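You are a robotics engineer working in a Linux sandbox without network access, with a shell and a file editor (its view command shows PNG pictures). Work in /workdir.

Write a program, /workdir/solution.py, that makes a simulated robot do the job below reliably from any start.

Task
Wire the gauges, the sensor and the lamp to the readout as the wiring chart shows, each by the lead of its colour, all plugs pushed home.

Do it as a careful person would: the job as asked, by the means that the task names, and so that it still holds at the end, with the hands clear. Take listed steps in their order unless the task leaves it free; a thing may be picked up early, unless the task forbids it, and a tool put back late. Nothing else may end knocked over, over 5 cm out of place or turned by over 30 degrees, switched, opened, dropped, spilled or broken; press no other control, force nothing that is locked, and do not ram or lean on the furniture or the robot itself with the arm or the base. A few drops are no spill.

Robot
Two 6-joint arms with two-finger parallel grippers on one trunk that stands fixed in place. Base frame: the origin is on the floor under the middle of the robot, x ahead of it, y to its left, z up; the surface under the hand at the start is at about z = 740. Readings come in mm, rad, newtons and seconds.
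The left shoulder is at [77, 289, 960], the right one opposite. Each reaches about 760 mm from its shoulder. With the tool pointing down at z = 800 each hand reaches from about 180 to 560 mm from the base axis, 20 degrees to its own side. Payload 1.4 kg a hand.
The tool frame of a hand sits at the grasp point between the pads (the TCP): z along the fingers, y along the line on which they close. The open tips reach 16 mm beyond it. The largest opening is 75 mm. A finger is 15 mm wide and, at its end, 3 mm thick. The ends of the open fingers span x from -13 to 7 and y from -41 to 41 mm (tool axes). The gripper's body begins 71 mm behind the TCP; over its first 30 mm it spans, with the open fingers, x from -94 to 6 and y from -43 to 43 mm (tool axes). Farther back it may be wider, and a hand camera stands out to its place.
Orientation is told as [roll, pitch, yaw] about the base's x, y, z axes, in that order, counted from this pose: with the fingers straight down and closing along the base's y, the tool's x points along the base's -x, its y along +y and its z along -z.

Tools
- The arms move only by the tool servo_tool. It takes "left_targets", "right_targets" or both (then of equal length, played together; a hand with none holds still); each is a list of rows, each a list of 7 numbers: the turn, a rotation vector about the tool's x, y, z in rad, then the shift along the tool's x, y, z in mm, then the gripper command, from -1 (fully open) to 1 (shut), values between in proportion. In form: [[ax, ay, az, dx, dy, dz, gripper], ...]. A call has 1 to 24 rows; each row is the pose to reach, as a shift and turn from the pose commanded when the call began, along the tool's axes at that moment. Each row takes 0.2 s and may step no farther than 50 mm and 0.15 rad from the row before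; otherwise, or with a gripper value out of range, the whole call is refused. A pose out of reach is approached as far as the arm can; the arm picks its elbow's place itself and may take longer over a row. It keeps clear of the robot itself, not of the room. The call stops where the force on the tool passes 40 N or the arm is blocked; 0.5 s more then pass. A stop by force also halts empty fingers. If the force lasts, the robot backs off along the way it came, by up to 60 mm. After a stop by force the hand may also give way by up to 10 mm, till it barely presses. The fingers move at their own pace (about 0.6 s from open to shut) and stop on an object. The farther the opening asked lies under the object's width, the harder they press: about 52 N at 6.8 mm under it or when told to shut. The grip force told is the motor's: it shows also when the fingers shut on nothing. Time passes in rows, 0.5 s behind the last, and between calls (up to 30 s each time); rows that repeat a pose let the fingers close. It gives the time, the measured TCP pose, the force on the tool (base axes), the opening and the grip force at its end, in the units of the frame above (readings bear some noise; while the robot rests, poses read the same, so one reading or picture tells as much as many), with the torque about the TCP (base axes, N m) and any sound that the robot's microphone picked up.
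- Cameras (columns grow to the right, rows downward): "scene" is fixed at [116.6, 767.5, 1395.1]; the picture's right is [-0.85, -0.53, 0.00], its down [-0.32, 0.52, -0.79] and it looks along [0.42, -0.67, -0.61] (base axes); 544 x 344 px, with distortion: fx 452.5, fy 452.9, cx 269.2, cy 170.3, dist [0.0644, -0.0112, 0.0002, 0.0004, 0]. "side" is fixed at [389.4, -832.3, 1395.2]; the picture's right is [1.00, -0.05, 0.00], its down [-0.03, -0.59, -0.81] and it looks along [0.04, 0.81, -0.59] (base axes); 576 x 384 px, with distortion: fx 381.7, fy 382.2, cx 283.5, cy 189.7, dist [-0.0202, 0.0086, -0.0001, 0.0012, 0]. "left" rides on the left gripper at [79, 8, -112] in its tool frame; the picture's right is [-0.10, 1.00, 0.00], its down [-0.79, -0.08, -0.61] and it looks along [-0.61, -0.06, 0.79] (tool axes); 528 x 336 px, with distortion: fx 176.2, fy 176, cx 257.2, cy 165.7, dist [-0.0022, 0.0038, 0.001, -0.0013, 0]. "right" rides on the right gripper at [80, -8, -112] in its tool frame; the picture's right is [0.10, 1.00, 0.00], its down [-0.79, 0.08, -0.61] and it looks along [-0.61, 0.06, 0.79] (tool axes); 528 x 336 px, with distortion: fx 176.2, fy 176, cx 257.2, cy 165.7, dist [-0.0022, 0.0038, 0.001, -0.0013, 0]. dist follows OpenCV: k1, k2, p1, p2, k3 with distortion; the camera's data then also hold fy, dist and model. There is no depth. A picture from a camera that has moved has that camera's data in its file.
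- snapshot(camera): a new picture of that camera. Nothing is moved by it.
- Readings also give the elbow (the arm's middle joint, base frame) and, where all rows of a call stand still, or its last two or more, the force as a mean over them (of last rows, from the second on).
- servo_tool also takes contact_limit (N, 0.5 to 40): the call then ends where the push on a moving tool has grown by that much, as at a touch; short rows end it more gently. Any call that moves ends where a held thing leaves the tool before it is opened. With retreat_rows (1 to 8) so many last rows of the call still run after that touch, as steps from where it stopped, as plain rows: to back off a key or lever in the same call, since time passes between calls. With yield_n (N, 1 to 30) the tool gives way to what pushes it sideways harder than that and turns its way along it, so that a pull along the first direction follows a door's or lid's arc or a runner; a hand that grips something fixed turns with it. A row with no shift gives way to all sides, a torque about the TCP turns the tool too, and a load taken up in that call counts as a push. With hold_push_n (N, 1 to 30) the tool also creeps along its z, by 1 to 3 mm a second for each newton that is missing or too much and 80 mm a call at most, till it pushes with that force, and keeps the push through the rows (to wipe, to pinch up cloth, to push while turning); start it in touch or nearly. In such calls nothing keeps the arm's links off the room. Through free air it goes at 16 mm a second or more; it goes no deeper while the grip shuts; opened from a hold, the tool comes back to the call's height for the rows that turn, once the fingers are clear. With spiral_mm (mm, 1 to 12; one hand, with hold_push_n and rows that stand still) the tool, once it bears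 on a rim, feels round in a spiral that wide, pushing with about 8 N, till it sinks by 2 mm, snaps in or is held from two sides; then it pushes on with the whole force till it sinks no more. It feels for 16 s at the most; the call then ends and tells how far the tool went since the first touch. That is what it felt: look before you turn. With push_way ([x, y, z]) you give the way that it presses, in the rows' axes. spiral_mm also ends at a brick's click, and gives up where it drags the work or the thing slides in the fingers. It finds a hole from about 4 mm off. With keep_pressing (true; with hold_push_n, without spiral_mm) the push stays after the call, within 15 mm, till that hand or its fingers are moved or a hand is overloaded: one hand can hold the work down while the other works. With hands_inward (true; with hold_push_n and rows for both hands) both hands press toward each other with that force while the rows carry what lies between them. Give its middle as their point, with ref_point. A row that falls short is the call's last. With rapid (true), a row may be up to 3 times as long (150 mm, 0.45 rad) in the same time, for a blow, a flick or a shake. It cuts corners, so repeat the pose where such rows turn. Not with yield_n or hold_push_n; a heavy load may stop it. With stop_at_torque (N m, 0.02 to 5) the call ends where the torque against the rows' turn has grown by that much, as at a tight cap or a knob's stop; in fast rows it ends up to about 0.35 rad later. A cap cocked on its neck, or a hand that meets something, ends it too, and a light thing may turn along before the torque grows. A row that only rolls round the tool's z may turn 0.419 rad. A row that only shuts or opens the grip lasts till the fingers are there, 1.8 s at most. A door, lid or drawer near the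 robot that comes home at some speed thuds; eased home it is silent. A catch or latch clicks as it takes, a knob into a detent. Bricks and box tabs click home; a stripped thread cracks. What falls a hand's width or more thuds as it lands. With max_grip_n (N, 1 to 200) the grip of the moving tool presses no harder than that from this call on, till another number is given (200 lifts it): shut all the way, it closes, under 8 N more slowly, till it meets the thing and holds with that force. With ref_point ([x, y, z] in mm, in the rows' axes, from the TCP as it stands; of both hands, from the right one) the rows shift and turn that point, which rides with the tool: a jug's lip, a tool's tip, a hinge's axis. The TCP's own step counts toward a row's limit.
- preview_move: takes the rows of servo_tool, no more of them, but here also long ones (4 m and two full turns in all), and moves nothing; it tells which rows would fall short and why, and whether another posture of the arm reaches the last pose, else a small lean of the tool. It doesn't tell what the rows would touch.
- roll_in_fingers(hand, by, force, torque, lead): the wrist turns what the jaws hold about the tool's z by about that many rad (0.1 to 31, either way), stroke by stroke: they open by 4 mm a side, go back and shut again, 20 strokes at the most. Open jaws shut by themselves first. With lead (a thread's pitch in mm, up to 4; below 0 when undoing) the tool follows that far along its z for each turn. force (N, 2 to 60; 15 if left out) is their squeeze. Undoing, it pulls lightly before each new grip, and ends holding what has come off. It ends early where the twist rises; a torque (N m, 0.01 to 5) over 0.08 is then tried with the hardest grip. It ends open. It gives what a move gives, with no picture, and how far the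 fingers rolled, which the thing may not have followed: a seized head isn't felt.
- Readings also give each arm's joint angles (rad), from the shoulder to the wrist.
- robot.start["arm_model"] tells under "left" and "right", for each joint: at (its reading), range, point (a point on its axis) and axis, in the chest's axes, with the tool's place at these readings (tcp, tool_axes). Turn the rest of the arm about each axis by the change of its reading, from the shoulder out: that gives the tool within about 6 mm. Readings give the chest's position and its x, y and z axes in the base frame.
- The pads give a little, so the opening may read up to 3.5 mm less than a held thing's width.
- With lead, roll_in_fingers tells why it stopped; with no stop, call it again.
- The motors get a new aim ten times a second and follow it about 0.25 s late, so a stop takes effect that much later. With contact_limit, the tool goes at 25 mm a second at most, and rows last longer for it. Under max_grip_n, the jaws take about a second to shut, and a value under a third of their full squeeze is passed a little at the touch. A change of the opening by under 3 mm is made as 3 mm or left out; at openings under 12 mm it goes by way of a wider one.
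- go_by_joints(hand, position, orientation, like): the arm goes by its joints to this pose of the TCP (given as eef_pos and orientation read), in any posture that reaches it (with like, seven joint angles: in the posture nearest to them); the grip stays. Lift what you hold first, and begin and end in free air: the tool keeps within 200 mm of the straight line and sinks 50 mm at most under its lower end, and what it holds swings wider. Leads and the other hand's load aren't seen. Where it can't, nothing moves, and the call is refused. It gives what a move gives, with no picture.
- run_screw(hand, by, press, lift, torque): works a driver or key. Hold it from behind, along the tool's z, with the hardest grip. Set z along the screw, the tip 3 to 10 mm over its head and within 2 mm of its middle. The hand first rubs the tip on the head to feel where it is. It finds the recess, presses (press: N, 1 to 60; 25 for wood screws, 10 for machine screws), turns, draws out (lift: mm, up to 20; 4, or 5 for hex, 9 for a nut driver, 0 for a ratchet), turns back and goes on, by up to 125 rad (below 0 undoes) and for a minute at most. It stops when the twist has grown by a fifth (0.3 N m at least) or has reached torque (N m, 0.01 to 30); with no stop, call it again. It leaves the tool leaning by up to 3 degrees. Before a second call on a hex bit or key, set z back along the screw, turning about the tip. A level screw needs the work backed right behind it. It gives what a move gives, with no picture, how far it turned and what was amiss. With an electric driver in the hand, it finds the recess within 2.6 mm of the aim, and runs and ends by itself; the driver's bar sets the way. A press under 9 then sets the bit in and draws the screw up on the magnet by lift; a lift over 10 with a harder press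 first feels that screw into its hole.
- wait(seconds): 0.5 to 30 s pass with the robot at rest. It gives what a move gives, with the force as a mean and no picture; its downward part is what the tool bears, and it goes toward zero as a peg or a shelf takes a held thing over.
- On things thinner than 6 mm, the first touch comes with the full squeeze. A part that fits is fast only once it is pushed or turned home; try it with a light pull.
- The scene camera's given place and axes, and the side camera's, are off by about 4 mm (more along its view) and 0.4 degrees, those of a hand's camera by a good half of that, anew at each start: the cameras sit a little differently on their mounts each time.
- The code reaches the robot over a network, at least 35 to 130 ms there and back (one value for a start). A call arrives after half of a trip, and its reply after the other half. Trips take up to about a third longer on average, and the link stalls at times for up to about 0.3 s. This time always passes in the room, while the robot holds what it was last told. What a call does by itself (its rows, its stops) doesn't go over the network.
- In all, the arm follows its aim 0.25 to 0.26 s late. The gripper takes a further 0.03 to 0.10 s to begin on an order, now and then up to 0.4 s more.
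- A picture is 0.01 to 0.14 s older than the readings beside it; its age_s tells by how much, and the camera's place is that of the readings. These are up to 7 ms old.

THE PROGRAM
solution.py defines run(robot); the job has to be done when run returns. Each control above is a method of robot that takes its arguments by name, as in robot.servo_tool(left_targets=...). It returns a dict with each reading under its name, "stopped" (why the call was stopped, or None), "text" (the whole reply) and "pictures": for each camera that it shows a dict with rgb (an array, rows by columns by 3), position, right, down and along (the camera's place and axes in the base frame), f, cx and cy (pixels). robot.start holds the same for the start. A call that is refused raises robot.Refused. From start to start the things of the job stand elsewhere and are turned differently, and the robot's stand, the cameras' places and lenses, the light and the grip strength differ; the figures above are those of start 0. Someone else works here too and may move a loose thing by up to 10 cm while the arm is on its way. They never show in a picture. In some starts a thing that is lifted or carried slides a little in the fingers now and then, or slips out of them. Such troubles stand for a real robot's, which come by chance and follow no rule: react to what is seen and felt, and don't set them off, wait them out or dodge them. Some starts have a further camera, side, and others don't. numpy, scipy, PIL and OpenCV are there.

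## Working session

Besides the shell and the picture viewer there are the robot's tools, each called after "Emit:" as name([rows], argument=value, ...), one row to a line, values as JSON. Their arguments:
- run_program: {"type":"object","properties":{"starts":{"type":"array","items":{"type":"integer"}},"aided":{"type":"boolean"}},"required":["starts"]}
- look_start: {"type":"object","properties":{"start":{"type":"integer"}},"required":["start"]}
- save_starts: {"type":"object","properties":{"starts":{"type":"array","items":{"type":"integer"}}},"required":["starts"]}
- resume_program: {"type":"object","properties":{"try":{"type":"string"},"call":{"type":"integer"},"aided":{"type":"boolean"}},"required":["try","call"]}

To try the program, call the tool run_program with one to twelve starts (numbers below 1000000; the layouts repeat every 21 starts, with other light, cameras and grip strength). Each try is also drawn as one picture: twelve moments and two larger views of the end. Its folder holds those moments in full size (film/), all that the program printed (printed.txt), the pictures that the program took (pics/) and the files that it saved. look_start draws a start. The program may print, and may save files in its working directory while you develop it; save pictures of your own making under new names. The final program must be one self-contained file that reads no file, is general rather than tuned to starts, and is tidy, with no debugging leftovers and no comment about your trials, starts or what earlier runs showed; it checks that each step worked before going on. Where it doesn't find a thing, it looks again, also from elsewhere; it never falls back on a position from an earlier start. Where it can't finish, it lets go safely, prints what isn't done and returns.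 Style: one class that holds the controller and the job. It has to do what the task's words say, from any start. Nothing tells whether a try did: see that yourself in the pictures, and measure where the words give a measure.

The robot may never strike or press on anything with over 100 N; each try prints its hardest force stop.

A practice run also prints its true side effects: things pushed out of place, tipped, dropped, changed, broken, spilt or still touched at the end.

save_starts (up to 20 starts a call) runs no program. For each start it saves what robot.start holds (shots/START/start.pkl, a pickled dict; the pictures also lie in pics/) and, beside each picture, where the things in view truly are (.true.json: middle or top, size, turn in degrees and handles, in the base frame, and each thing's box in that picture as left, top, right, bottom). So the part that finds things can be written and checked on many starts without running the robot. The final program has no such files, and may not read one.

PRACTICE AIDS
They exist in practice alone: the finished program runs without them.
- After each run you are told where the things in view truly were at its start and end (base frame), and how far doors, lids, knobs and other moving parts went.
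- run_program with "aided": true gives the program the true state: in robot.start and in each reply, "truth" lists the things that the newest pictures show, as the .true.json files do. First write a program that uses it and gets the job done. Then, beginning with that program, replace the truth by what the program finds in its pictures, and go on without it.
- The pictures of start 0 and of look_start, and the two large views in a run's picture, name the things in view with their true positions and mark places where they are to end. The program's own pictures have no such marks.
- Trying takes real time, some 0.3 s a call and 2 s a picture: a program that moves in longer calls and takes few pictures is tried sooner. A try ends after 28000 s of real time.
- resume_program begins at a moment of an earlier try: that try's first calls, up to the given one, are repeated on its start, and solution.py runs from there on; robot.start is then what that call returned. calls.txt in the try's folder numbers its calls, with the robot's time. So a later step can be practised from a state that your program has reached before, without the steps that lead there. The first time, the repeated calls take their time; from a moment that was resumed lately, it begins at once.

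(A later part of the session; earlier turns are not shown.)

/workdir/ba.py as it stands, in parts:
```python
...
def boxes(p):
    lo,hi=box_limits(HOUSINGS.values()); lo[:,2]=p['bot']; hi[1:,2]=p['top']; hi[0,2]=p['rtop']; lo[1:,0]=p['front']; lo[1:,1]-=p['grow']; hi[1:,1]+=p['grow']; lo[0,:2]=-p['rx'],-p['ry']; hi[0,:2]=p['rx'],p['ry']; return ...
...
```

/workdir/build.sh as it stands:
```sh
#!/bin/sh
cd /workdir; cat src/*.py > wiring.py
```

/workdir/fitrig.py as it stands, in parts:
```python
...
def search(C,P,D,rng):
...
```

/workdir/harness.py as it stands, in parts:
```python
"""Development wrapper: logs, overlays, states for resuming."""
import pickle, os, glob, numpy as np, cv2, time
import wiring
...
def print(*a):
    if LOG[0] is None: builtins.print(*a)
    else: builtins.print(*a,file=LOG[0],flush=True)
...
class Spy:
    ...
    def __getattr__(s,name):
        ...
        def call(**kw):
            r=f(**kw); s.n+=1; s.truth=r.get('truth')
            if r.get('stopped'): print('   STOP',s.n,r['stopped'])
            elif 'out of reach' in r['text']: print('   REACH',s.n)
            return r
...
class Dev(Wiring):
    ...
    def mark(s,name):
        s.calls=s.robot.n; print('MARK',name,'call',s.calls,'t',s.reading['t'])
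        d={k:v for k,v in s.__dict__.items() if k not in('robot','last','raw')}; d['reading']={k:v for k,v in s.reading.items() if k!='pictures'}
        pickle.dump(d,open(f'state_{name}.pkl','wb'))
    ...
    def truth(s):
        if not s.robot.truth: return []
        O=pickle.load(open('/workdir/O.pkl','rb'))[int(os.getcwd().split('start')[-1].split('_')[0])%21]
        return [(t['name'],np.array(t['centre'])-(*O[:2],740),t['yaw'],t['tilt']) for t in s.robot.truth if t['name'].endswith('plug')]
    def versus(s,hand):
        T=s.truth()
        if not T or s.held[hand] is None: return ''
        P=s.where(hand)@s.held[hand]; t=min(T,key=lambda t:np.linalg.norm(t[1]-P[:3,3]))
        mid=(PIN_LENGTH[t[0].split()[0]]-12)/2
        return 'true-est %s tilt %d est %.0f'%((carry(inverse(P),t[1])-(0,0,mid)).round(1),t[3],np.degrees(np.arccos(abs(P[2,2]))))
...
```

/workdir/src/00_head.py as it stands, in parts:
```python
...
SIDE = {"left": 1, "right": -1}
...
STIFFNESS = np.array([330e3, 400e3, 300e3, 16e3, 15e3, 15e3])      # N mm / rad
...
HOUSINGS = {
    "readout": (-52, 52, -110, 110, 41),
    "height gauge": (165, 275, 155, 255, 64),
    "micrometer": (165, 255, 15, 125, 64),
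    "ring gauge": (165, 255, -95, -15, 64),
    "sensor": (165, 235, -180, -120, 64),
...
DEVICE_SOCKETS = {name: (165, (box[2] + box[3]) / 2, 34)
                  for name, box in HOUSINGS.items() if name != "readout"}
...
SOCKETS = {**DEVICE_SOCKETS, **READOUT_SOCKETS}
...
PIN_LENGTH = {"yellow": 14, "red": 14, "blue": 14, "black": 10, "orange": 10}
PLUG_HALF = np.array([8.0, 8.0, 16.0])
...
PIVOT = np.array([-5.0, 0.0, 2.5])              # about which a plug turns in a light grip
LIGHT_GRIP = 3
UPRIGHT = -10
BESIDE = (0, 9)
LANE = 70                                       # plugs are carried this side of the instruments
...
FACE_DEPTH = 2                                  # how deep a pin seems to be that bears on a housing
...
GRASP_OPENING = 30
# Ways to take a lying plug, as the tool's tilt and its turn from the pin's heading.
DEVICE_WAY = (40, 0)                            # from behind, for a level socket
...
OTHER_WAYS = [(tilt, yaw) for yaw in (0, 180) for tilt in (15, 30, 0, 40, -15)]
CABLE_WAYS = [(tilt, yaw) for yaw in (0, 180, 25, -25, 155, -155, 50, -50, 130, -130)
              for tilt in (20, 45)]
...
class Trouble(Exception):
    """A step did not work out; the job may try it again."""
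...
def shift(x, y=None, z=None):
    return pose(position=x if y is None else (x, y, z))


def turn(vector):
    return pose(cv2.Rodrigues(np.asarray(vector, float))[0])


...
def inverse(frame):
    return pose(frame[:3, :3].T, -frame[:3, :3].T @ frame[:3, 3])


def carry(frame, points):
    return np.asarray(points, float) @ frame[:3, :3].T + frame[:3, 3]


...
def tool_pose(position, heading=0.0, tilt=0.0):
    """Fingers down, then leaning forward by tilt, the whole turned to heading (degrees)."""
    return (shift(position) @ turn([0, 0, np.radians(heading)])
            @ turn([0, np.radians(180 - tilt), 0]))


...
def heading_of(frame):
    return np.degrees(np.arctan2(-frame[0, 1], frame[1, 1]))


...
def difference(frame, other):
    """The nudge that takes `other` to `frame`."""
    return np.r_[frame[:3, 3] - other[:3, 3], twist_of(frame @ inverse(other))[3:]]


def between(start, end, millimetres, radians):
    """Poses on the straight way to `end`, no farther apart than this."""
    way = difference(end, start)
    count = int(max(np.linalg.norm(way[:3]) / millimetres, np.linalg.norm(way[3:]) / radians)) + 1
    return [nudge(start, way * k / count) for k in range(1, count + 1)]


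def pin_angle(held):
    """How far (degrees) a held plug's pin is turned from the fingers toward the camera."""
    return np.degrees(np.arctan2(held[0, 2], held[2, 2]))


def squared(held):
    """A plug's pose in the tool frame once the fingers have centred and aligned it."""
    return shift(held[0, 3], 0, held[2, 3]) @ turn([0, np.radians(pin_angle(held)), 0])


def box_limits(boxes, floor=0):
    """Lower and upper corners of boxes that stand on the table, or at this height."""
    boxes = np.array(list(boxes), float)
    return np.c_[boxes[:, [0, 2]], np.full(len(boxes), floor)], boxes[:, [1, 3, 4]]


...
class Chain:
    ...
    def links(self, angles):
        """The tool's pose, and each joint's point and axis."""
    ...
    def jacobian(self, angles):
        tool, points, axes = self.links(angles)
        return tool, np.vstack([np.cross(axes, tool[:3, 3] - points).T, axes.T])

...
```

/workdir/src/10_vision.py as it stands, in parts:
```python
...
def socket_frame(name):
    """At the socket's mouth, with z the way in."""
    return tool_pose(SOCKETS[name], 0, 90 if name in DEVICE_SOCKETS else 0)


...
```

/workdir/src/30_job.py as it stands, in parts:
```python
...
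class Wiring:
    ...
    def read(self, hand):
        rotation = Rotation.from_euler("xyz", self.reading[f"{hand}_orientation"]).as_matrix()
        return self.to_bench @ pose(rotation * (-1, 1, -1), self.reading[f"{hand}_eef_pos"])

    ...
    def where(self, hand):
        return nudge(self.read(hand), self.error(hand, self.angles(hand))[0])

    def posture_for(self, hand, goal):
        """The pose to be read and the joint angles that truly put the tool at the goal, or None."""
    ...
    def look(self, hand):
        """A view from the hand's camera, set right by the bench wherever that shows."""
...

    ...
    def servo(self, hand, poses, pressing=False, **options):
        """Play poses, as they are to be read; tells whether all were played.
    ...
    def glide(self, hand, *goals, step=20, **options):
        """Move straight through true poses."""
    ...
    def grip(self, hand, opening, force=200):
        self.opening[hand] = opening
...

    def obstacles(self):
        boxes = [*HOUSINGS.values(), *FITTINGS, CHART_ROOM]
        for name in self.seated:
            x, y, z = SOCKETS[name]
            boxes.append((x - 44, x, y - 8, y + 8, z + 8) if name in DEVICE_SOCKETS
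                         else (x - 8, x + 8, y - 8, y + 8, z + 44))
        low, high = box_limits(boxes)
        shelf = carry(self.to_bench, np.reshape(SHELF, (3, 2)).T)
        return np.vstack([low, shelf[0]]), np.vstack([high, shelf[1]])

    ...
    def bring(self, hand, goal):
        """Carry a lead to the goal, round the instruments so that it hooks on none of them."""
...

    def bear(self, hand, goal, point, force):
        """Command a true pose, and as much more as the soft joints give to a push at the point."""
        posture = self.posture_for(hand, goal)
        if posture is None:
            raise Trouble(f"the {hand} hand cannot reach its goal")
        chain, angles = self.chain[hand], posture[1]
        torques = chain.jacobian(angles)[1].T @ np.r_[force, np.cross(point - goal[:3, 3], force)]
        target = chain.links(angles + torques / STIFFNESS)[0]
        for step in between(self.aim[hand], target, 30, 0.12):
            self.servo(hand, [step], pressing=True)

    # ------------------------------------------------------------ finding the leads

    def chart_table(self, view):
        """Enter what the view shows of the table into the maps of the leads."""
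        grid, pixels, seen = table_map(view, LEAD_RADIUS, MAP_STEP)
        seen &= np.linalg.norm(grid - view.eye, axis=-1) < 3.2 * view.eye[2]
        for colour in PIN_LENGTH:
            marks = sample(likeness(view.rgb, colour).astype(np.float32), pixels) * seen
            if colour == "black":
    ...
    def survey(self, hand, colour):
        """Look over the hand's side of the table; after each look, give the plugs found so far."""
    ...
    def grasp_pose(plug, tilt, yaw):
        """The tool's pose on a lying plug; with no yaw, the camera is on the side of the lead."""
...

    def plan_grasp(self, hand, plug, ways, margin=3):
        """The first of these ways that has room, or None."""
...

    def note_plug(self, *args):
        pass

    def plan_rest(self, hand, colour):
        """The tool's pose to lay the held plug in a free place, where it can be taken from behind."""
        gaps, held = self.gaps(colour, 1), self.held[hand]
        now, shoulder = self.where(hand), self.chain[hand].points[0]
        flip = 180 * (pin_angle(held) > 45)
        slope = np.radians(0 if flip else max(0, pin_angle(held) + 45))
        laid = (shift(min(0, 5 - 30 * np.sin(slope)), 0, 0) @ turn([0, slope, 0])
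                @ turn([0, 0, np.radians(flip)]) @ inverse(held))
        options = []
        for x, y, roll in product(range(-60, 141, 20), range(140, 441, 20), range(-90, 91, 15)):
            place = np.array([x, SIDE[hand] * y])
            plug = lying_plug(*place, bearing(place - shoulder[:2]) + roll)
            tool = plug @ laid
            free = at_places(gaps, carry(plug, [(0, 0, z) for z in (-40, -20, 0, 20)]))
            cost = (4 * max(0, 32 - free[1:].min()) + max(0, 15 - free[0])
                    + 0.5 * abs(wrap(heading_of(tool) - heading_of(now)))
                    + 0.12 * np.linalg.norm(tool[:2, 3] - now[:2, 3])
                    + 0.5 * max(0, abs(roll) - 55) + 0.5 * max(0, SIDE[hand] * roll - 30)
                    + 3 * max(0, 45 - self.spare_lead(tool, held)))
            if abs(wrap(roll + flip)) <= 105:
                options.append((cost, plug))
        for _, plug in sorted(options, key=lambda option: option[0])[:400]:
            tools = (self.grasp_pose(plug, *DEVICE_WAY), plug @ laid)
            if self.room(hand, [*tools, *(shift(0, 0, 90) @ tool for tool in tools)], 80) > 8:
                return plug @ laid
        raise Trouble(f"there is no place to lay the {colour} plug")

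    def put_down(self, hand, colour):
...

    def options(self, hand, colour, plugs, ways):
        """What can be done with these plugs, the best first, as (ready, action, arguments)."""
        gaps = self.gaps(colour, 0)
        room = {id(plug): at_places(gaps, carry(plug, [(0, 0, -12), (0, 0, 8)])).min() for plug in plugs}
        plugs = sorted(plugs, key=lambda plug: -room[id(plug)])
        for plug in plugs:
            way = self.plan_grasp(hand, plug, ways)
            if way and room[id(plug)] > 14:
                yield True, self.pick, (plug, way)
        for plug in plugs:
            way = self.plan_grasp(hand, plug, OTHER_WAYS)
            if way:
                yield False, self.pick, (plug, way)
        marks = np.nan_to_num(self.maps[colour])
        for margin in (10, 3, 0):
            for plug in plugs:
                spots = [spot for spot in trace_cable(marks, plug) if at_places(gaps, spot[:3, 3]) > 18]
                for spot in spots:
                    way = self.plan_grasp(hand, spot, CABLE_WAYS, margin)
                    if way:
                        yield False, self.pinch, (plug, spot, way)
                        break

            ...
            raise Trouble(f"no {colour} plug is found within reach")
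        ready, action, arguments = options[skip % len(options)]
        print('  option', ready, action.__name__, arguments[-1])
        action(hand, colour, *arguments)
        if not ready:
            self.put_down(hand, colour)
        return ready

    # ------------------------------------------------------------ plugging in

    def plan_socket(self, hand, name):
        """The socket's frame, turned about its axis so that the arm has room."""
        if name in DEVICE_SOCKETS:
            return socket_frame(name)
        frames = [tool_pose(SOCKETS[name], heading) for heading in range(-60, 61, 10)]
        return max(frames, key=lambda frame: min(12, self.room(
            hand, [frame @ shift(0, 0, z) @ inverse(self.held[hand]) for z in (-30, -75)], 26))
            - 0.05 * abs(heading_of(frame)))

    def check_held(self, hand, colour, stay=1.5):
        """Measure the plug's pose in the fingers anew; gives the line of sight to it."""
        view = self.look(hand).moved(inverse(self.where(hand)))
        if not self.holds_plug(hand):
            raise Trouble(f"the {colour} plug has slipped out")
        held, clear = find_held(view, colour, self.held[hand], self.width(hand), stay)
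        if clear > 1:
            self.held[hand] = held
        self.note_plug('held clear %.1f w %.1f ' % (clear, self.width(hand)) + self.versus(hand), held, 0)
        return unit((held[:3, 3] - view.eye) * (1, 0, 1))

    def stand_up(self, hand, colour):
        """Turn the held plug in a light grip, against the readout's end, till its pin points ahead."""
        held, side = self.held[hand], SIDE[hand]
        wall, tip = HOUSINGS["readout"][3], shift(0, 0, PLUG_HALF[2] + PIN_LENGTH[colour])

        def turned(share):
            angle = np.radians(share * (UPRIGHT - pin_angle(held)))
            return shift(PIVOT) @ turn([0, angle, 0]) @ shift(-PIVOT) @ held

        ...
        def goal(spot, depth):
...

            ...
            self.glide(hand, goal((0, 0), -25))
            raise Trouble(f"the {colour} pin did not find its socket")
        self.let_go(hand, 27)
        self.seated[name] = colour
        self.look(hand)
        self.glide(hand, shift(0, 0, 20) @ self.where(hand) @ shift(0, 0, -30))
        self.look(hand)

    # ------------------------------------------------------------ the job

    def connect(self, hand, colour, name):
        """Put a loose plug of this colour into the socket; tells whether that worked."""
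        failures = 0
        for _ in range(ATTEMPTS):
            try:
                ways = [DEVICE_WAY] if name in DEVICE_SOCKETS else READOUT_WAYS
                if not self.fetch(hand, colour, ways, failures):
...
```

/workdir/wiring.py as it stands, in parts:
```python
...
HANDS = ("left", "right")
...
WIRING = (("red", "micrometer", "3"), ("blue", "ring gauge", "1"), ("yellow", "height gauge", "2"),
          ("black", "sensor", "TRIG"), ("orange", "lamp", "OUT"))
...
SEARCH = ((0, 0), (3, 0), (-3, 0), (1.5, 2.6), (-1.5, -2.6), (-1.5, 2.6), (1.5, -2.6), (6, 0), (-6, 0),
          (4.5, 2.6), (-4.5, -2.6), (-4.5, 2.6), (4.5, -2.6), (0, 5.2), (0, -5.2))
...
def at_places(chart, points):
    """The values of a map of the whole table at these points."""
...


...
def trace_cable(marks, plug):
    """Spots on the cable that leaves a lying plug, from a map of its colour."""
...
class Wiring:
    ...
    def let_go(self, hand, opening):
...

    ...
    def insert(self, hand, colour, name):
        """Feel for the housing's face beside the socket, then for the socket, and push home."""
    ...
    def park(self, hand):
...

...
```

```bash
cd /workdir; python - <<'E'
p='src/30_job.py'; s=open(p).read()
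def sub(a,b,new):
    global s
    i=s.index(a); j=s.index(b,i); s=s[:i]+new+s[j:]
# obstacles: bodies and sleeves
sub("        for name in self.seated:\n            x, y, z = SOCKETS[name]","        low, high = box_limits(boxes)",'''        for name, (length, half) in product(self.seated, ((32, 8), (46, 3))):
            x, y, z = SOCKETS[name]
            boxes.append((x - length, x, y - half, y + half, z + half) if name in DEVICE_SOCKETS
                         else (x - half, x + half, y - half, y + half, z + length))
''')
sub("    def bear(self","    # ------------------------------------------------------------ finding the leads",'''    def bear(self, hand, goal, point, forces):
        """Command a true pose, and as much more as the soft joints give to each push at the point."""
        posture = self.posture_for(hand, goal)
        if posture is None:
            raise Trouble(f"the {hand} hand cannot reach its goal")
        chain, angles, poses = self.chain[hand], posture[1], [self.aim[hand]]
        for force in forces:
            torques = chain.jacobian(angles)[1].T @ np.r_[force, np.cross(point - goal[:3, 3], force)]
            poses += between(poses[-1], chain.links(angles + torques / STIFFNESS)[0], 20, 0.1)
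        return self.servo(hand, poses[1:], pressing=True)

''')
sub("    def options(self","    # ------------------------------------------------------------ plugging in",'''    def options(self, hand, colour, plugs):
        """What can be done with these plugs, the best first, as (ready, action, arguments).

        A lead keeps its bend.  It is first taken by the plug from which it bends outward, so that
        the other one comes to lie on the open table.
        """
        gaps, marks = self.gaps(colour, 0), np.nan_to_num(self.maps[colour])
        leads = [(plug, trace_cable(marks, plug)) for plug in plugs]
        inward = [self.tether is None and SIDE[hand] * bend_of(plug, spots + plugs) < 0
                  for plug, spots in leads]
        for wrong in (False, True):
            chosen = [lead for lead, flag in zip(leads, inward) if flag == wrong]
            for ways, (plug, _) in product((FROM_BEHIND, FROM_AHEAD), chosen):
                way = self.plan_grasp(hand, plug, ways)
                if way:
                    yield ways is FROM_BEHIND and not wrong, self.pick, (plug, way)
            for margin, (plug, spots) in product((10, 2), chosen):
                for spot in spots:
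                    way = (at_places(gaps, spot[:3, 3]) > 12
                           and self.plan_grasp(hand, spot, CABLE_WAYS, margin))
                    if way:
                        yield False, self.pinch, (plug, spot, way)
                        break

    def fetch(self, hand, colour, skip):
        """Take a loose plug from behind, or else lay it better; tells which was done.

        So many of the best options are skipped, since they have just failed.
        """
        for plugs in self.survey(hand, colour):
            best = next(self.options(hand, colour, plugs), (False,))
            if best[0] or len(plugs) >= (2 if self.tether is None else 1):
                break
        options = list(islice(self.options(hand, colour, plugs), skip + 1))
        if not options:
            raise Trouble(f"no {colour} plug is found within reach")
        ready, action, arguments = options[skip % len(options)]
        print('  option', ready, action.__name__, arguments[0][:2, 3], arguments[-1])
        action(hand, colour, *arguments)
        if not ready:
            self.put_down(hand, colour)
        return ready

''')
sub("    def plan_socket(self","    def check_held(",'''    def plan_socket(self, hand, name, held):
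        """The socket's frame, turned about its axis to suit the arm, and the room that it has there."""
        def rate(frame):
            tools = [frame @ shift(0, 0, z) @ inverse(held) for z in (-16, -60)]
            room = self.room(hand, tools, RELEASE_OPENING)
            if room < 0:
                return room, room, frame
            bend = np.degrees(self.posture_for(hand, tools[1])[1][2])
            return min(room, 5) + 0.1 * min(bend, 80) - 0.03 * abs(heading_of(frame)), room, frame

        frames = ([socket_frame(name)] if name in DEVICE_SOCKETS else
                  [tool_pose(SOCKETS[name], heading) for heading in range(-90, 91, 15)])
        _, room, frame = max(map(rate, frames), key=lambda rated: rated[0])
        return frame, room

''')
sub("    def stand_up(self","    # ------------------------------------------------------------ the job",'''    def pivot(self, hand, colour, target):
        """Turn the held plug to this pin angle, in a light grip, against the readout's end."""
        held, side = self.held[hand], SIDE[hand]
        first, wall = pin_angle(held), HOUSINGS["readout"][3] + 1

        def turned(angle):
            return shift(PIVOT) @ turn([0, np.radians(angle - first), 0]) @ shift(-PIVOT) @ held

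        def tool(angle, gap=0):
            lean = np.interp(angle, (-100, -50, -10, 30), (92, 55, 35, 25))
            pin = tool_pose((-25, side * (wall + gap), 25), -side * 90, lean)
            return pin @ inverse(turned(angle) @ pin_tip(colour))

        def overshoot(angle):
            return abs(side * (self.where(hand) @ turned(angle) @ pin_tip(colour))[1, 3] - wall)

        self.bring(hand, tool(first, 14))
        self.look(hand)
        self.glide(hand, tool(first, 3))
        self.grip(hand, 0, LIGHT_GRIP)
        for angles in np.linspace(first, target, 2 * int(1.5 + (target - first) / 16)).reshape(-1, 2):
            self.glide(hand, *map(tool, angles), step=5)
            print('  pivot %.1f' % (side * difference(self.where(hand), tool(angles[1]))[1]), self.reading[hand + '_grip_force'])
        for _ in range(4):
            self.glide(hand, tool(target))
            print('  pivot %.1f' % (side * difference(self.where(hand), tool(target))[1]), self.reading[hand + '_grip_force'])
            if side * difference(self.where(hand), tool(target))[1] < 1.5:
                break
        self.grip(hand, 0)
        self.held[hand] = turned(min(np.arange(target - 25, target + 15), key=overshoot))
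        self.note_plug('held', self.held[hand], 0)
        self.glide(hand, tool(target, 10), shift(0, 0, 40) @ tool(target, 10))
        self.check_held(hand, colour, 0)

    def pin_goal(self, hand, socket, place):
        """The tool's pose that has the pin's tip at a place in the socket's frame."""
        return socket @ shift(place) @ inverse(self.held[hand] @ pin_tip(self.colour))

    def pin_place(self, hand, socket):
        return (inverse(socket) @ self.where(hand) @ self.held[hand] @ pin_tip(self.colour))[:3, 3]

    def press(self, hand, socket, spot, force, wiggle=0):
        """Push the pin on at a spot, with a sideways force that goes round; gives its depth."""
        depth = max(self.pin_place(hand, socket)[2], -1) + 1.2 * np.sign(force + 0.1)
        around = np.linspace(0, 2 * np.pi, 6, endpoint=False) if wiggle else []
        forces = [(wiggle * np.cos(a), wiggle * np.sin(a), force) for a in around] + [(0, 0, force)]
        self.bear(hand, self.pin_goal(hand, socket, (*spot, depth)), socket[:3, 3],
                  np.array(forces) @ socket[:3, :3].T)
        self.note_press(hand, socket, force)
        return self.pin_place(hand, socket)[2]

    def note_press(self, *args):
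        pass

    def probe(self, hand, socket, spot):
        """How deep the pin goes at this spot under a light push."""
        for depth in (-8, -4):
            self.glide(hand, self.pin_goal(hand, socket, (*spot, depth)))
        for force in (0, 2):
            depth = self.press(hand, socket, spot, force)
        for _ in range(8):
            before, depth = depth, self.press(hand, socket, spot, 4)
            if depth < before + 0.7:
                break
        return self.press(hand, socket, spot, 6)

    def back_off(self, hand, socket, depth):
        """Take the push off the pin and draw it back to this depth."""
        place = (*self.pin_place(hand, socket)[:2], depth)
        self.bear(hand, self.pin_goal(hand, socket, place), socket[:3, 3], np.zeros((1, 3)))

    def line_up(self, hand, colour, socket):
        """Bring the pin before the socket, and feel how far off the housing's face is."""
        self.bring(hand, self.pin_goal(hand, socket, (0, 0, -30)))
        self.check_held(hand, colour)
        self.glide(hand, self.pin_goal(hand, socket, (0, 0, -14)))
        sight = self.check_held(hand, colour)
        short = self.probe(hand, socket, BESIDE) - FACE_DEPTH
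        self.back_off(hand, socket, short - 6)
        self.held[hand] = squared(shift(-short * sight / (sight @ self.held[hand][:3, 2]))
                                  @ self.held[hand])
        self.look(hand)
        self.note_plug('held short %.1f ' % short + self.versus(hand), self.held[hand], 0)

''')
open(p,'w').write(s)

p='src/00_head.py'; s=open(p).read()
sub("# Ways to take a lying plug","CABLE_WAYS",'''RELEASE_OPENING = 26
# Ways to take a lying plug, as the tool's tilt and its turn from the pin's heading.
FROM_BEHIND = [(tilt, 0) for tilt in (40, 35, 25, 15, 5)]
FROM_AHEAD = [(tilt, 180) for tilt in (15, 30, 0, 40, -15)]
''')
s=s.replace("UPRIGHT = -10\n","DEVICE_ANGLE, READOUT_ANGLE = -50, 30           # the pin's angles in the fingers for plugging in\n")
s=s.replace('''def squared(held):''','''def pin_tip(colour):
    return shift(0, 0, PLUG_HALF[2] + PIN_LENGTH[colour])


def bend_of(plug, others):
    """How far to a plug's left these other parts of its lead lie, in sum."""
    return sum(carry(inverse(plug), other[:3, 3])[1] for other in others)


def squared(held):''')
open(p,'w').write(s)
p='src/30_job.py'; s=open(p).read()
s=s.replace("tools = (self.grasp_pose(plug, *DEVICE_WAY), plug @ laid)","tools = (self.grasp_pose(plug, 25, 0), plug @ laid)")
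open(p,'w').write(s)

p='harness.py'; s=open(p).read()
s=s.replace("            if r.get('stopped')","            m=re.search(r'[Ss]ound[^\\n]*',r['text'])\n            if m: print('   SOUND',s.n,m[0][:70])\n            if r.get('stopped')").replace("import pickle,","import re, pickle,")
s=s.replace("    def note_plug(s","""    def note_press(s,hand,socket,force):
        T=[t for t in s.truth() if t[0].startswith(s.colour)]; tr=''
        if T:
            t=min(T,key=lambda t:np.linalg.norm(t[1]-socket[:3,3])); tr='true %s %d'%((carry(inverse(socket),t[1])+(0,0,16+PIN_LENGTH[s.colour]-(PIN_LENGTH[s.colour]-12)/2)).round(),t[3])
        if abs(force)>4: print('  press',force,s.pin_place(hand,socket).round(1),'F',(s.reading[hand+'_ft_force']@socket[:3,:3]).round(),'snap' in s.reading['text'],tr)
    def note_plug(s""")
open(p,'w').write(s)
E
sh build.sh; grep -rhi "snap" runs/0*/printed.txt | sort | uniq -c | sort -rn | head -3 | cut -c1-400; cat solution.py
```

```text
      1 27 tip [ 0.35  0.4  13.51] [0.07 0.44 0.03] F [-20.1, 0.1, -9.6] [-0.02, 0.26, -0.03] 15.1 ['heard: snap']
      1    seen tip [ 0.42  0.44 12.97] [0.04 0.46 0.18] F [-20.1, 0.1, -9.6] [-0.02, 0.26, -0.03] 15.1 ['heard: snap']
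import sys; sys.path.insert(0,'/workdir')
from harness import *
def run(robot):
    Dev(robot).wire()
```

```bash
cd /workdir; sed -i "s/r'\[Ss\]ound\[^/r'heard[^/" harness.py; grep -n "heard" harness.py; cat > solution.py <<'E'
import sys; sys.path.insert(0,'/workdir')
from harness import *
class Exp(Dev):
    def pull(s,hand,socket):
        for f in range(-3,-34,-3):
            if s.press(hand,socket,s.pin_place(hand,socket)[:2],f)<-2 or s.reading['stopped']: break
        s.glide(hand,s.pin_goal(hand,socket,(0,0,-14)))
    def trials(s,hand,colour,name):
        socket,room=s.plan_socket(hand,name,s.held[hand]); print('socket',name,heading_of(socket),room)
        s.line_up(hand,colour,socket); hole=np.zeros(2)
        for method,off in (('spiral',(0,0)),(0,(0,0)),(3,(0,0)),('spiral',(3,-2)),(3,(-1,1)),(0,(-1,1))):
            print('TRIAL',method,off,'t',s.reading['t'])
            if method=='spiral':
                for z in (-8,-4,-1.5): s.glide(hand,s.pin_goal(hand,socket,(*(hole+off),z)))
                s.servo(hand,[s.aim[hand]]*3,hold_push_n=25,spiral_mm=6,push_way=s.held[hand][:3,2].tolist())
                print(s.reading['text'][:330].replace('\n',' | '),'t',s.reading['t']); s.note_press(hand,socket,25)
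            else:
                for spot in SEARCH[:7]:
                    if s.probe(hand,socket,hole+off+spot)>FACE_DEPTH+2: break
                    s.back_off(hand,socket,-6)
                else: continue
                spot=s.pin_place(hand,socket)[:2]; after=0
                if not np.any(off): hole=spot
                for f in range(10,35,4):
                    s.press(hand,socket,spot,f,method); after+=after>0 or 'snap' in s.reading['text']
                    if after>1 or s.reading['stopped']: break
            s.press(hand,socket,s.pin_place(hand,socket)[:2],0); s.look(hand); s.note_press(hand,socket,5)
            s.pull(hand,socket); s.check_held(hand,colour)
        for spot in SEARCH:
            if s.probe(hand,socket,hole+spot)>FACE_DEPTH+2: break
            s.back_off(hand,socket,-6)
        spot=s.pin_place(hand,socket)[:2]
        for f in range(10,31,5): s.press(hand,socket,spot,f,3)
        s.press(hand,socket,spot,0)
        s.let_go(hand,27); s.seated[name]=colour; s.look(hand); s.note_truth(name)
        s.glide(hand,shift(0,0,20)@s.where(hand)@shift(0,0,-30)); s.look(hand); s.note_truth(name)
    def note_truth(s,name): print('TRUTH',[(t[1],t[3]) for t in s.truth() if t[0].startswith(s.colour)])
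def run(robot):
    j=Exp(robot); n=int(os.getcwd().split('start')[-1].split('_')[0])
    colour,dev,ch=WIRING[4 if n==0 else 1]; hand='right'; j.colour=colour
    for h in HANDS: j.look(h); j.park(h)
    for name,target in ((dev,DEVICE_ANGLE),(ch,READOUT_ANGLE)):
        while not j.fetch(hand,colour,0): pass
        j.mark(name+'_held')
        if pin_angle(j.held[hand])<target-7: j.pivot(hand,colour,target)
        j.mark(name+'_up')
        j.trials(hand,colour,name); j.mark(name+'_done')
        j.tether=np.subtract(DEVICE_SOCKETS[dev],(44,0,0))
E
```

```text
30:            m=re.search(r'heard[^\n]*',r['text'])
```

Emit:
run_program(starts=[0,12], aided=true)

```text
start 0: the program crashed; ended at 239 s after 195 calls; force stops 1, the hardest at 42 N; side effects: none; picture: runs/026_start0/film.png
truly, at the start (base frame, mm): yellow lead middle [444.0, 311.0, 743.0]; yellow plug middle [428.0, 198.0, 748.0], turned 58.0 degrees; yellow plug middle [358.0, 237.0, 748.0], turned 76.0 degrees; red lead middle [514.0, 450.0, 743.0]; red plug middle [587.0, 363.0, 748.0], turned 105.0 degrees; red plug middle [512.0, 336.0, 748.0], turned 125.0 degrees; blue lead middle [457.0, -418.0, 744.0]; blue plug middle [495.0, -312.0, 748.0], turned 138.0 degrees; blue plug middle [417.0, -312.0, 748.0], turned -90.0 degrees; black lead middle [597.0, -425.0, 743.0]; black plug middle [624.0, -317.0, 748.0], turned 95.0 degrees; black plug middle [545.0, -327.0, 748.0], turned 89.0 degrees; orange lead middle [420.0, -273.0, 743.0]; orange plug middle [489.0, -186.0, 748.0], turned 74.0 degrees; orange plug middle [413.0, -162.0, 748.0], turned 79.0 degrees
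truly, at the end (base frame, mm): yellow lead middle [444.0, 311.0, 743.0]; yellow plug middle [428.0, 198.0, 748.0], turned 58.0 degrees; yellow plug middle [358.0, 237.0, 748.0], turned 76.0 degrees; red lead middle [514.0, 450.0, 743.0]; red plug middle [587.0, 363.0, 748.0], turned 105.0 degrees; red plug middle [512.0, 336.0, 748.0], turned 125.0 degrees; blue lead middle [360.0, -332.0, 743.0]; blue plug middle [491.0, -303.0, 748.0], turned 18.0 degrees; blue plug middle [362.0, -208.0, 748.0], turned -156.0 degrees; black lead middle [597.0, -425.0, 743.0]; black plug middle [624.0, -317.0, 748.0], turned 95.0 degrees; black plug middle [545.0, -327.0, 748.0], turned 89.0 degrees; orange lead middle [388.0, -203.0, 758.0]; orange plug middle [401.0, -117.0, 754.0], turned -90.0 degrees; orange plug middle [499.0, -205.0, 775.0], turned 162.0 degrees
Traceback (most recent call last):
  File "solution.py", line 45, in run
    if pin_angle(j.held[hand])<target-7: j.pivot(hand,colour,target)
                                         ~~~~~~~^^^^^^^^^^^^^^^^^^^^
  File "/workdir/wiring.py", line 1395, in pivot
    self.check_held(hand, colour, 0)
    ~~~~~~~~~~~~~~~^^^^^^^^^^^^^^^^^
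  File "/workdir/wiring.py", line 1356, in check_held
    raise Trouble(f"the {colour} plug has slipped out")
wiring.Trouble: the orange plug has slipped out

start 12: the program crashed; ended at 227 s after 173 calls; force stops 0; side effects: wire blue lead a is still touched; picture: runs/026_start12/film.png
truly, at the start (base frame, mm): yellow lead middle [451.0, 397.0, 743.0]; yellow plug middle [434.0, 284.0, 748.0], turned 57.0 degrees; yellow plug middle [364.0, 323.0, 748.0], turned 75.0 degrees; red lead middle [580.0, 548.0, 743.0]; red plug middle [550.0, 438.0, 748.0], turned 50.0 degrees; red plug middle [485.0, 485.0, 748.0], turned 69.0 degrees; blue lead middle [463.0, -386.0, 743.0]; blue plug middle [501.0, -279.0, 748.0], turned 99.0 degrees; blue plug middle [421.0, -281.0, 748.0], turned 96.0 degrees; black lead middle [632.0, -384.0, 743.0]; black plug middle [641.0, -273.0, 748.0], turned 105.0 degrees; black plug middle [564.0, -296.0, 748.0], turned 99.0 degrees; orange lead middle [413.0, -259.0, 743.0]; orange plug middle [463.0, -160.0, 748.0], turned 87.0 degrees; orange plug middle [384.0, -152.0, 748.0], turned 87.0 degrees; end mill pack middle [342.0, -830.0, 758.0], turned -86.0 degrees
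truly, at the end (base frame, mm): yellow lead middle [451.0, 397.0, 743.0]; yellow plug middle [434.0, 284.0, 748.0], turned 57.0 degrees; yellow plug middle [364.0, 323.0, 748.0], turned 75.0 degrees; red lead middle [580.0, 548.0, 743.0]; red plug middle [550.0, 438.0, 748.0], turned 50.0 degrees; red plug middle [485.0, 485.0, 748.0], turned 69.0 degrees; blue lead middle [403.0, -77.0, 793.0]; blue plug middle [468.0, -223.0, 792.0], turned 144.0 degrees; blue plug middle [502.0, 25.0, 774.0], turned 117.0 degrees; black lead middle [632.0, -384.0, 743.0]; black plug middle [641.0, -273.0, 748.0], turned 105.0 degrees; black plug middle [564.0, -296.0, 748.0], turned 99.0 degrees; orange lead middle [402.0, -243.0, 743.0]; orange plug middle [463.0, -155.0, 748.0], turned 169.0 degrees; orange plug middle [395.0, -131.0, 748.0], turned 88.0 degrees; wiring chart middle [757.0, 5.0, 903.0], turned -85.0 degrees
Traceback (most recent call last):
  File "solution.py", line 45, in run
    if pin_angle(j.held[hand])<target-7: j.pivot(hand,colour,target)
                                         ~~~~~~~^^^^^^^^^^^^^^^^^^^^
  File "/workdir/wiring.py", line 1379, in pivot
    self.bring(hand, tool(first, 14))
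    ~~~~~~~~~~^^^^^^^^^^^^^^^^^^^^^^^
  File "/workdir/wiring.py", line 1119, in bring
    self.travel(hand, goal, via)
    ~~~~~~~~~~~^^^^^^^^^^^^^^^^^
  File "/workdir/wiring.py", line 1100, in travel
    raise Trouble(f"the {hand} hand finds no free way")
wiring.Trouble: the right hand finds no free way
```

```bash
cd /workdir; cat > lg2.py <<'E'
import sys,glob,re
for run in sys.argv[1:]:
  for f in sorted(glob.glob(f'/workdir/runs/{run}*/log.txt')):
    print('==',f.split('/')[-2]); out=[]
    for l in open(f):
        l=l.rstrip().replace('[0. 0.] share 0.00','').replace('pitch 0.0 roll 0.0 share 0.00','').replace(' share 0.00','')
        l=re.sub(r' \(the readings are from after.*','',l); l=re.sub(r'\s+',' ',l).strip().replace('[ ','[').replace(' ]',']').replace('. ',' ').replace('.]',']')
        if l.startswith(('look','down','cable','pinched')): continue
        if l.startswith('table') and out and out[-1].startswith('table'): out.pop()
        if l.startswith(('press','pivot')):
            l=l.replace(' False','').replace(' True','!').replace('true ','T')
            if out and out[-1][:5]==l[:5]: out[-1]+=' |'+l[5:]; continue
        out.append(l)
    print('\n'.join(out))
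E
python lg2.py 026_start0 | cut -c1-900
```

```text
== 026_start0
found 0.96 [62.04 -189.41 8] heading 69.0
found 0.78 [136.39 -214 8] heading 72.0
option True pick [62.04 -189.41] (40, 0)
table [3.71 3.46 3.5 3.57 2.29] roll -1 [61.76 -190.41 8.1] heading 72.5 pitch 0.5 roll 0.0
held w 15.1 [-0.96 0.68 14.51] alpha -50.4 [0.02 0.27]
MARK lamp_held call 16 t 24.8
MARK lamp_up call 16 t 24.8
socket lamp -0.0 10.108561143852057
held clear 5.1 w 15.1 true-est [-0 -0.1 0.2] tilt 90 est 90 [-1.48 0 14.17] alpha -50.4
held clear 4.6 w 15.1 true-est [0.5 -0.5 0] tilt 90 est 89 [-2.01 0 13.83] alpha -49.7
press 6 [-1.5 8.3 2.1] F [-1 0 -5] T[1 8 0] 90
held short 0.1 true-est [1.5 -0.4 -0.7] tilt 90 est 90 [-1.92 0 13.71] alpha -49.7
TRIAL spiral (0, 0) t 37.4
STOP 32 stopped in row 3 (right hand): it sank and bears again, or is held from two sides; the commanded pose is now the measured one
t: 46.2 | left_eef_pos: [296.2, 450.2, 938.7] | left_orientation: [-0.005, 0.012, 0.143] | left_ft_force: [0.3, -0.7, 0.5] | left_mean force: [0.05, 0.0, 0.0] | left_torque: [-0.01, 0.01, -0.04] | left_gripper_width: 30.1 | left_grip_force: 0.0 | left_joint angles: [-0.511, 0.208, 0.0, 1.761, 1.185, 1.569, -0.368] | left_elbow: [124.8, 335.8, 121 t 46.2
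press 25 [0.5 -1.8 6] F [-0 1 0] T[-5 -1 5] 78 | 5 [-0.5 -0.1 4.7] F [-11 0 -8] T[0 0 4] 90 | -6 [0.6 0.7 2.7] F [-5 0 2] T[0 0 4] 91 | -9 [1.6 1 1.1] F [-6 -0 2] T[1 0 4] 91 | -12 [12.4 -0.3 -14.8] F [-7 -0 -0] T[10 -3 -12] 88
held clear 5.4 w 15.1 true-est [0.8 -0.9 -0.4] tilt 92 est 89 [-1.92 0 13.71] alpha -50.4
TRIAL 0 (0, 0) t 52.4
press 6 [-1.7 -0.4 5.2] F [-4 -1 -8] T[0 0 4] 90 | 10 [-2.9 -0.4 6.4] F [1 -1 -9] T[0 0 4] 90 | 14 [-3.8 -0.3 9.3] F [-3 -2 -14] T[0 0 6] 90
SOUND 50 heard: snap
press 18 [-4.4 -0.6 13.9] F [-1 -0 -15]! T[0 0 10] 90 | 22 [-4 -0.7 15] F [-7 -1 -24] T[0 0 10] 89 | 5 [-0.5 0.3 10.1] F [-2 -0 -2] T[0 0 10] 89 | -6 [-0 3.2 7.3] F [4 0 8] T[0 0 9] 91 | -9 [1.8 3.1 5.1] F [0 -1 8] T[0 0 9] 91 | -12 [3 3.1 2.5] F [-1 0 8] T[0 0 7] 91 | -15 [4.7 2.5 -0.8] F [-5 -1 10] T[1 0 6] 91
SOUND 59 heard: pop
press -18 [15.8 2.3 -20.8] F [-12 0 4] T[10 0 -15] 89
held clear 5.0 w 15.1 true-est [0.6 0.3 -0.2] tilt 91 est 90 [-1.92 0 13.71] alpha -51.1
TRIAL 3 (0, 0) t 70.9
press 6 [-1 -0.6 4.1] F [1 0 -6] T[0 0 2] 89 | 10 [-2.3 -0.8 7.4] F [-1 -0 -7] T[0 0 5] 90
SOUND 70 heard: snap
press 14 [-3.1 -0.6 13.3] F [2 0 -8]! T[0 0 10] 90 | 18 [-2.3 -1.1 14.3] F [-4 -1 -20] T[-1 0 10] 88 | 5 [0.5 0.2 9.7] F [-10 -0 -8] T[-1 0 10] 89 | -6 [0.9 1.6 7.8] F [-5 -2 2] T[0 0 10] 90 | -9 [2.1 1.8 5.8] F [-3 1 6] T[0 0 10] 90 | -12 [2.6 2.9 4.6] F [-1 -0 9] T[0 0 9] 91 | -15 [3.8 3.2 1] F [-4 0 8] T[0 0 7] 91
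SOUND 79 heard: pop
press -18 [16.2 1.3 -20.6] F [-11 1 3] T[11 -2 -15] 88
held clear 5.1 w 15.1 true-est [1.1 -0.2 0] tilt 91 est 89 [-2.62 0 13.25] alpha -53.1
TRIAL spiral (3, -2) t 92.2
t: 113.5 | left_eef_pos: [296.4, 450.2, 938.7] | left_orientation: [-0.005, 0.011, 0.141] | left_ft_force: [0.2, 0.4, 0.4] | left_mean force: [0.03, 0.01, -0.05] | left_torque: [-0.01, 0.0, 0.04] | left_gripper_width: 30.1 | left_grip_force: 0.0 | left_joint angles: [-0.511, 0.208, 0.0, 1.761, 1.183, 1.569, -0.368] | left_elbow: [124.8, 335.8, 12 t 113.5
press 25 [19.2 -8.7 3.9] F [-2 0 -11] T[16 -9 1] 78
STOP 86 stopped in row 2 (right hand): the force on the tool passed its limit at 42 N
press 5 [25.4 -9.4 0] F [-4 -0 -2] T[25 -10 0] 87 | -6 [26 -8 -1.2] F [-8 -0 1] T[26 -10 0] 90 | -9 [26.9 -7.7 -2.6] F [-8 0 2] T[26 -10 0] 90
held clear 4.8 w 15.1 true-est [0.7 -0.6 0.3] tilt 90 est 90 [-2.27 0 13.48] alpha -53.1
TRIAL 3 (-1, 1) t 119.0
press 6 [-1.5 -0.5 4.5] F [-3 -1 -8] T[0 0 3] 89 | 10 [-2.5 -0.8 7.3] F [-1 -1 -10] T[0 0 5] 89 | 14 [-4 -0.7 11.6] F [4 -1 -9] T[0 0 8] 89
SOUND 103 heard: snap
press 18 [-3.7 -0.7 14.2] F [-4 -2 -20]! T[0 0 10] 89 | 22 [-4.4 -1.1 15.1] F [-7 0 -23] T[-1 0 10] 88 | 5 [-0.4 0.1 9.7] F [0 0 -3] T[-1 0 10] 88 | -6 [0.5 2 7.1] F [-0 0 6] T[0 0 10] 90 | -9 [1.7 3 5.4] F [-1 0 8] T[0 0 9] 90 | -12 [2.4 3 3.2] F [-4 -1 9] T[0 0 8] 91 | -15 [3.5 2.8 0.8] F [-4 0 8] T[0 0 7] 91
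SOUND 112 heard: pop
press -18 [17.6 0.3 -26.5] F [-12 -0 3] T[12 -2 -21] 85
held clear 5.4 w 15.1 true-est [0.2 -0.5 -0.4] tilt 90 est 90 [-2.97 0 13.02] alpha -53.7
TRIAL 0 (-1, 1) t 143.2
press 6 [-1.8 -0.6 4.7] F [1 -0 -6] T[0 0 3] 89 | 10 [-2.8 -0.7 6.7] F [4 0 -6] T[0 0 4] 89 | 14 [-3.3 -0.8 9.3] F [3 -1 -12] T[0 0 6] 89
SOUND 124 heard: snap
press 18 [-4.2 -0.8 14.4] F [-1 0 -17]! T[0 0 10] 90 | 22 [-3.3 -1.2 15.2] F [-8 0 -26] T[-1 0 10] 88 | 5 [-0.8 0.4 9.7] F [-4 -0 -3] T[-1 0 10] 88 | -6 [0.8 3.2 7.2] F [-3 1 2] T[0 0 9] 90 | -9 [1.5 3 5.4] F [-2 1 7] T[0 0 9] 91 | -12 [2.1 3.3 3.6] F [-3 -1 8] T[0 0 8] 91
SOUND 132 heard: pop
press -15 [25.5 -2.7 -36] F [1 0 -1] T[22 -6 -35] 82
held clear 5.5 w 15.1 true-est [0.7 -0.8 0.5] tilt 90 est 90 [-2.97 0 13.02] alpha -53.7
press 6 [-1 -0.6 4.5] F [-3 -1 -7] T[0 0 3] 90 | 10 [-2 -0.7 7.5] F [-1 -1 -10] T[0 0 5] 90
SOUND 143 heard: snap
press 15 [-3.5 -0.6 13.4] F [3 1 -10]! T[0 0 10] 90 | 20 [-3.3 -0.7 14.6] F [-6 -1 -20] T[0 0 10] 89 | 25 [-3.7 -0.8 16] F [-9 -1 -28] T[0 0 10] 89
STOP 146 stopped in row 4 (right hand): the arm was blocked; the commanded pose is now the measured one
press 30 [-0.6 0.3 9.6] F [-1 0 -2] T[-1 0 9] 88
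TRUTH [(array([95., -216., 8]), 90), (array([147., -235., 34]), 90)]
TRUTH [(array([95., -216., 8]), 90), (array([147., -235., 34]), 90)]
MARK lamp_done call 151 t 180.8
found 0.78 [95.4 -216.27 8] heading 84.0
option False pinch [95.4 -216.27] (20, 0)
rest [60 -240 8] heading 75.6
found 0.97 [104.1 -250.95 8] heading 57.0
option True pick [104.1 -250.95] (40, 0)
table [1.61 1.25 1.46 1.71 1.71] roll 16 [102.74 -252.11 10.6] heading 54.6 pitch -5.4 roll 0.0
held w 14.8 [2.43 2.94 15.46] alpha -43.5 [0.68 0.24]
MARK OUT_held call 181 t 221.0
pivot 2.9 5.9 | 8.0 6.7 | 8.1 6.7
STOP 189 stopped in row 3 (right hand): the held thing left the tool; the commanded pose is now the measured one
pivot -16.8 15.7 | 0.7 15.6 | 3.0 15.6 | -2.6 16.1
held [9.18 0 -2.18] alpha 35.0
```

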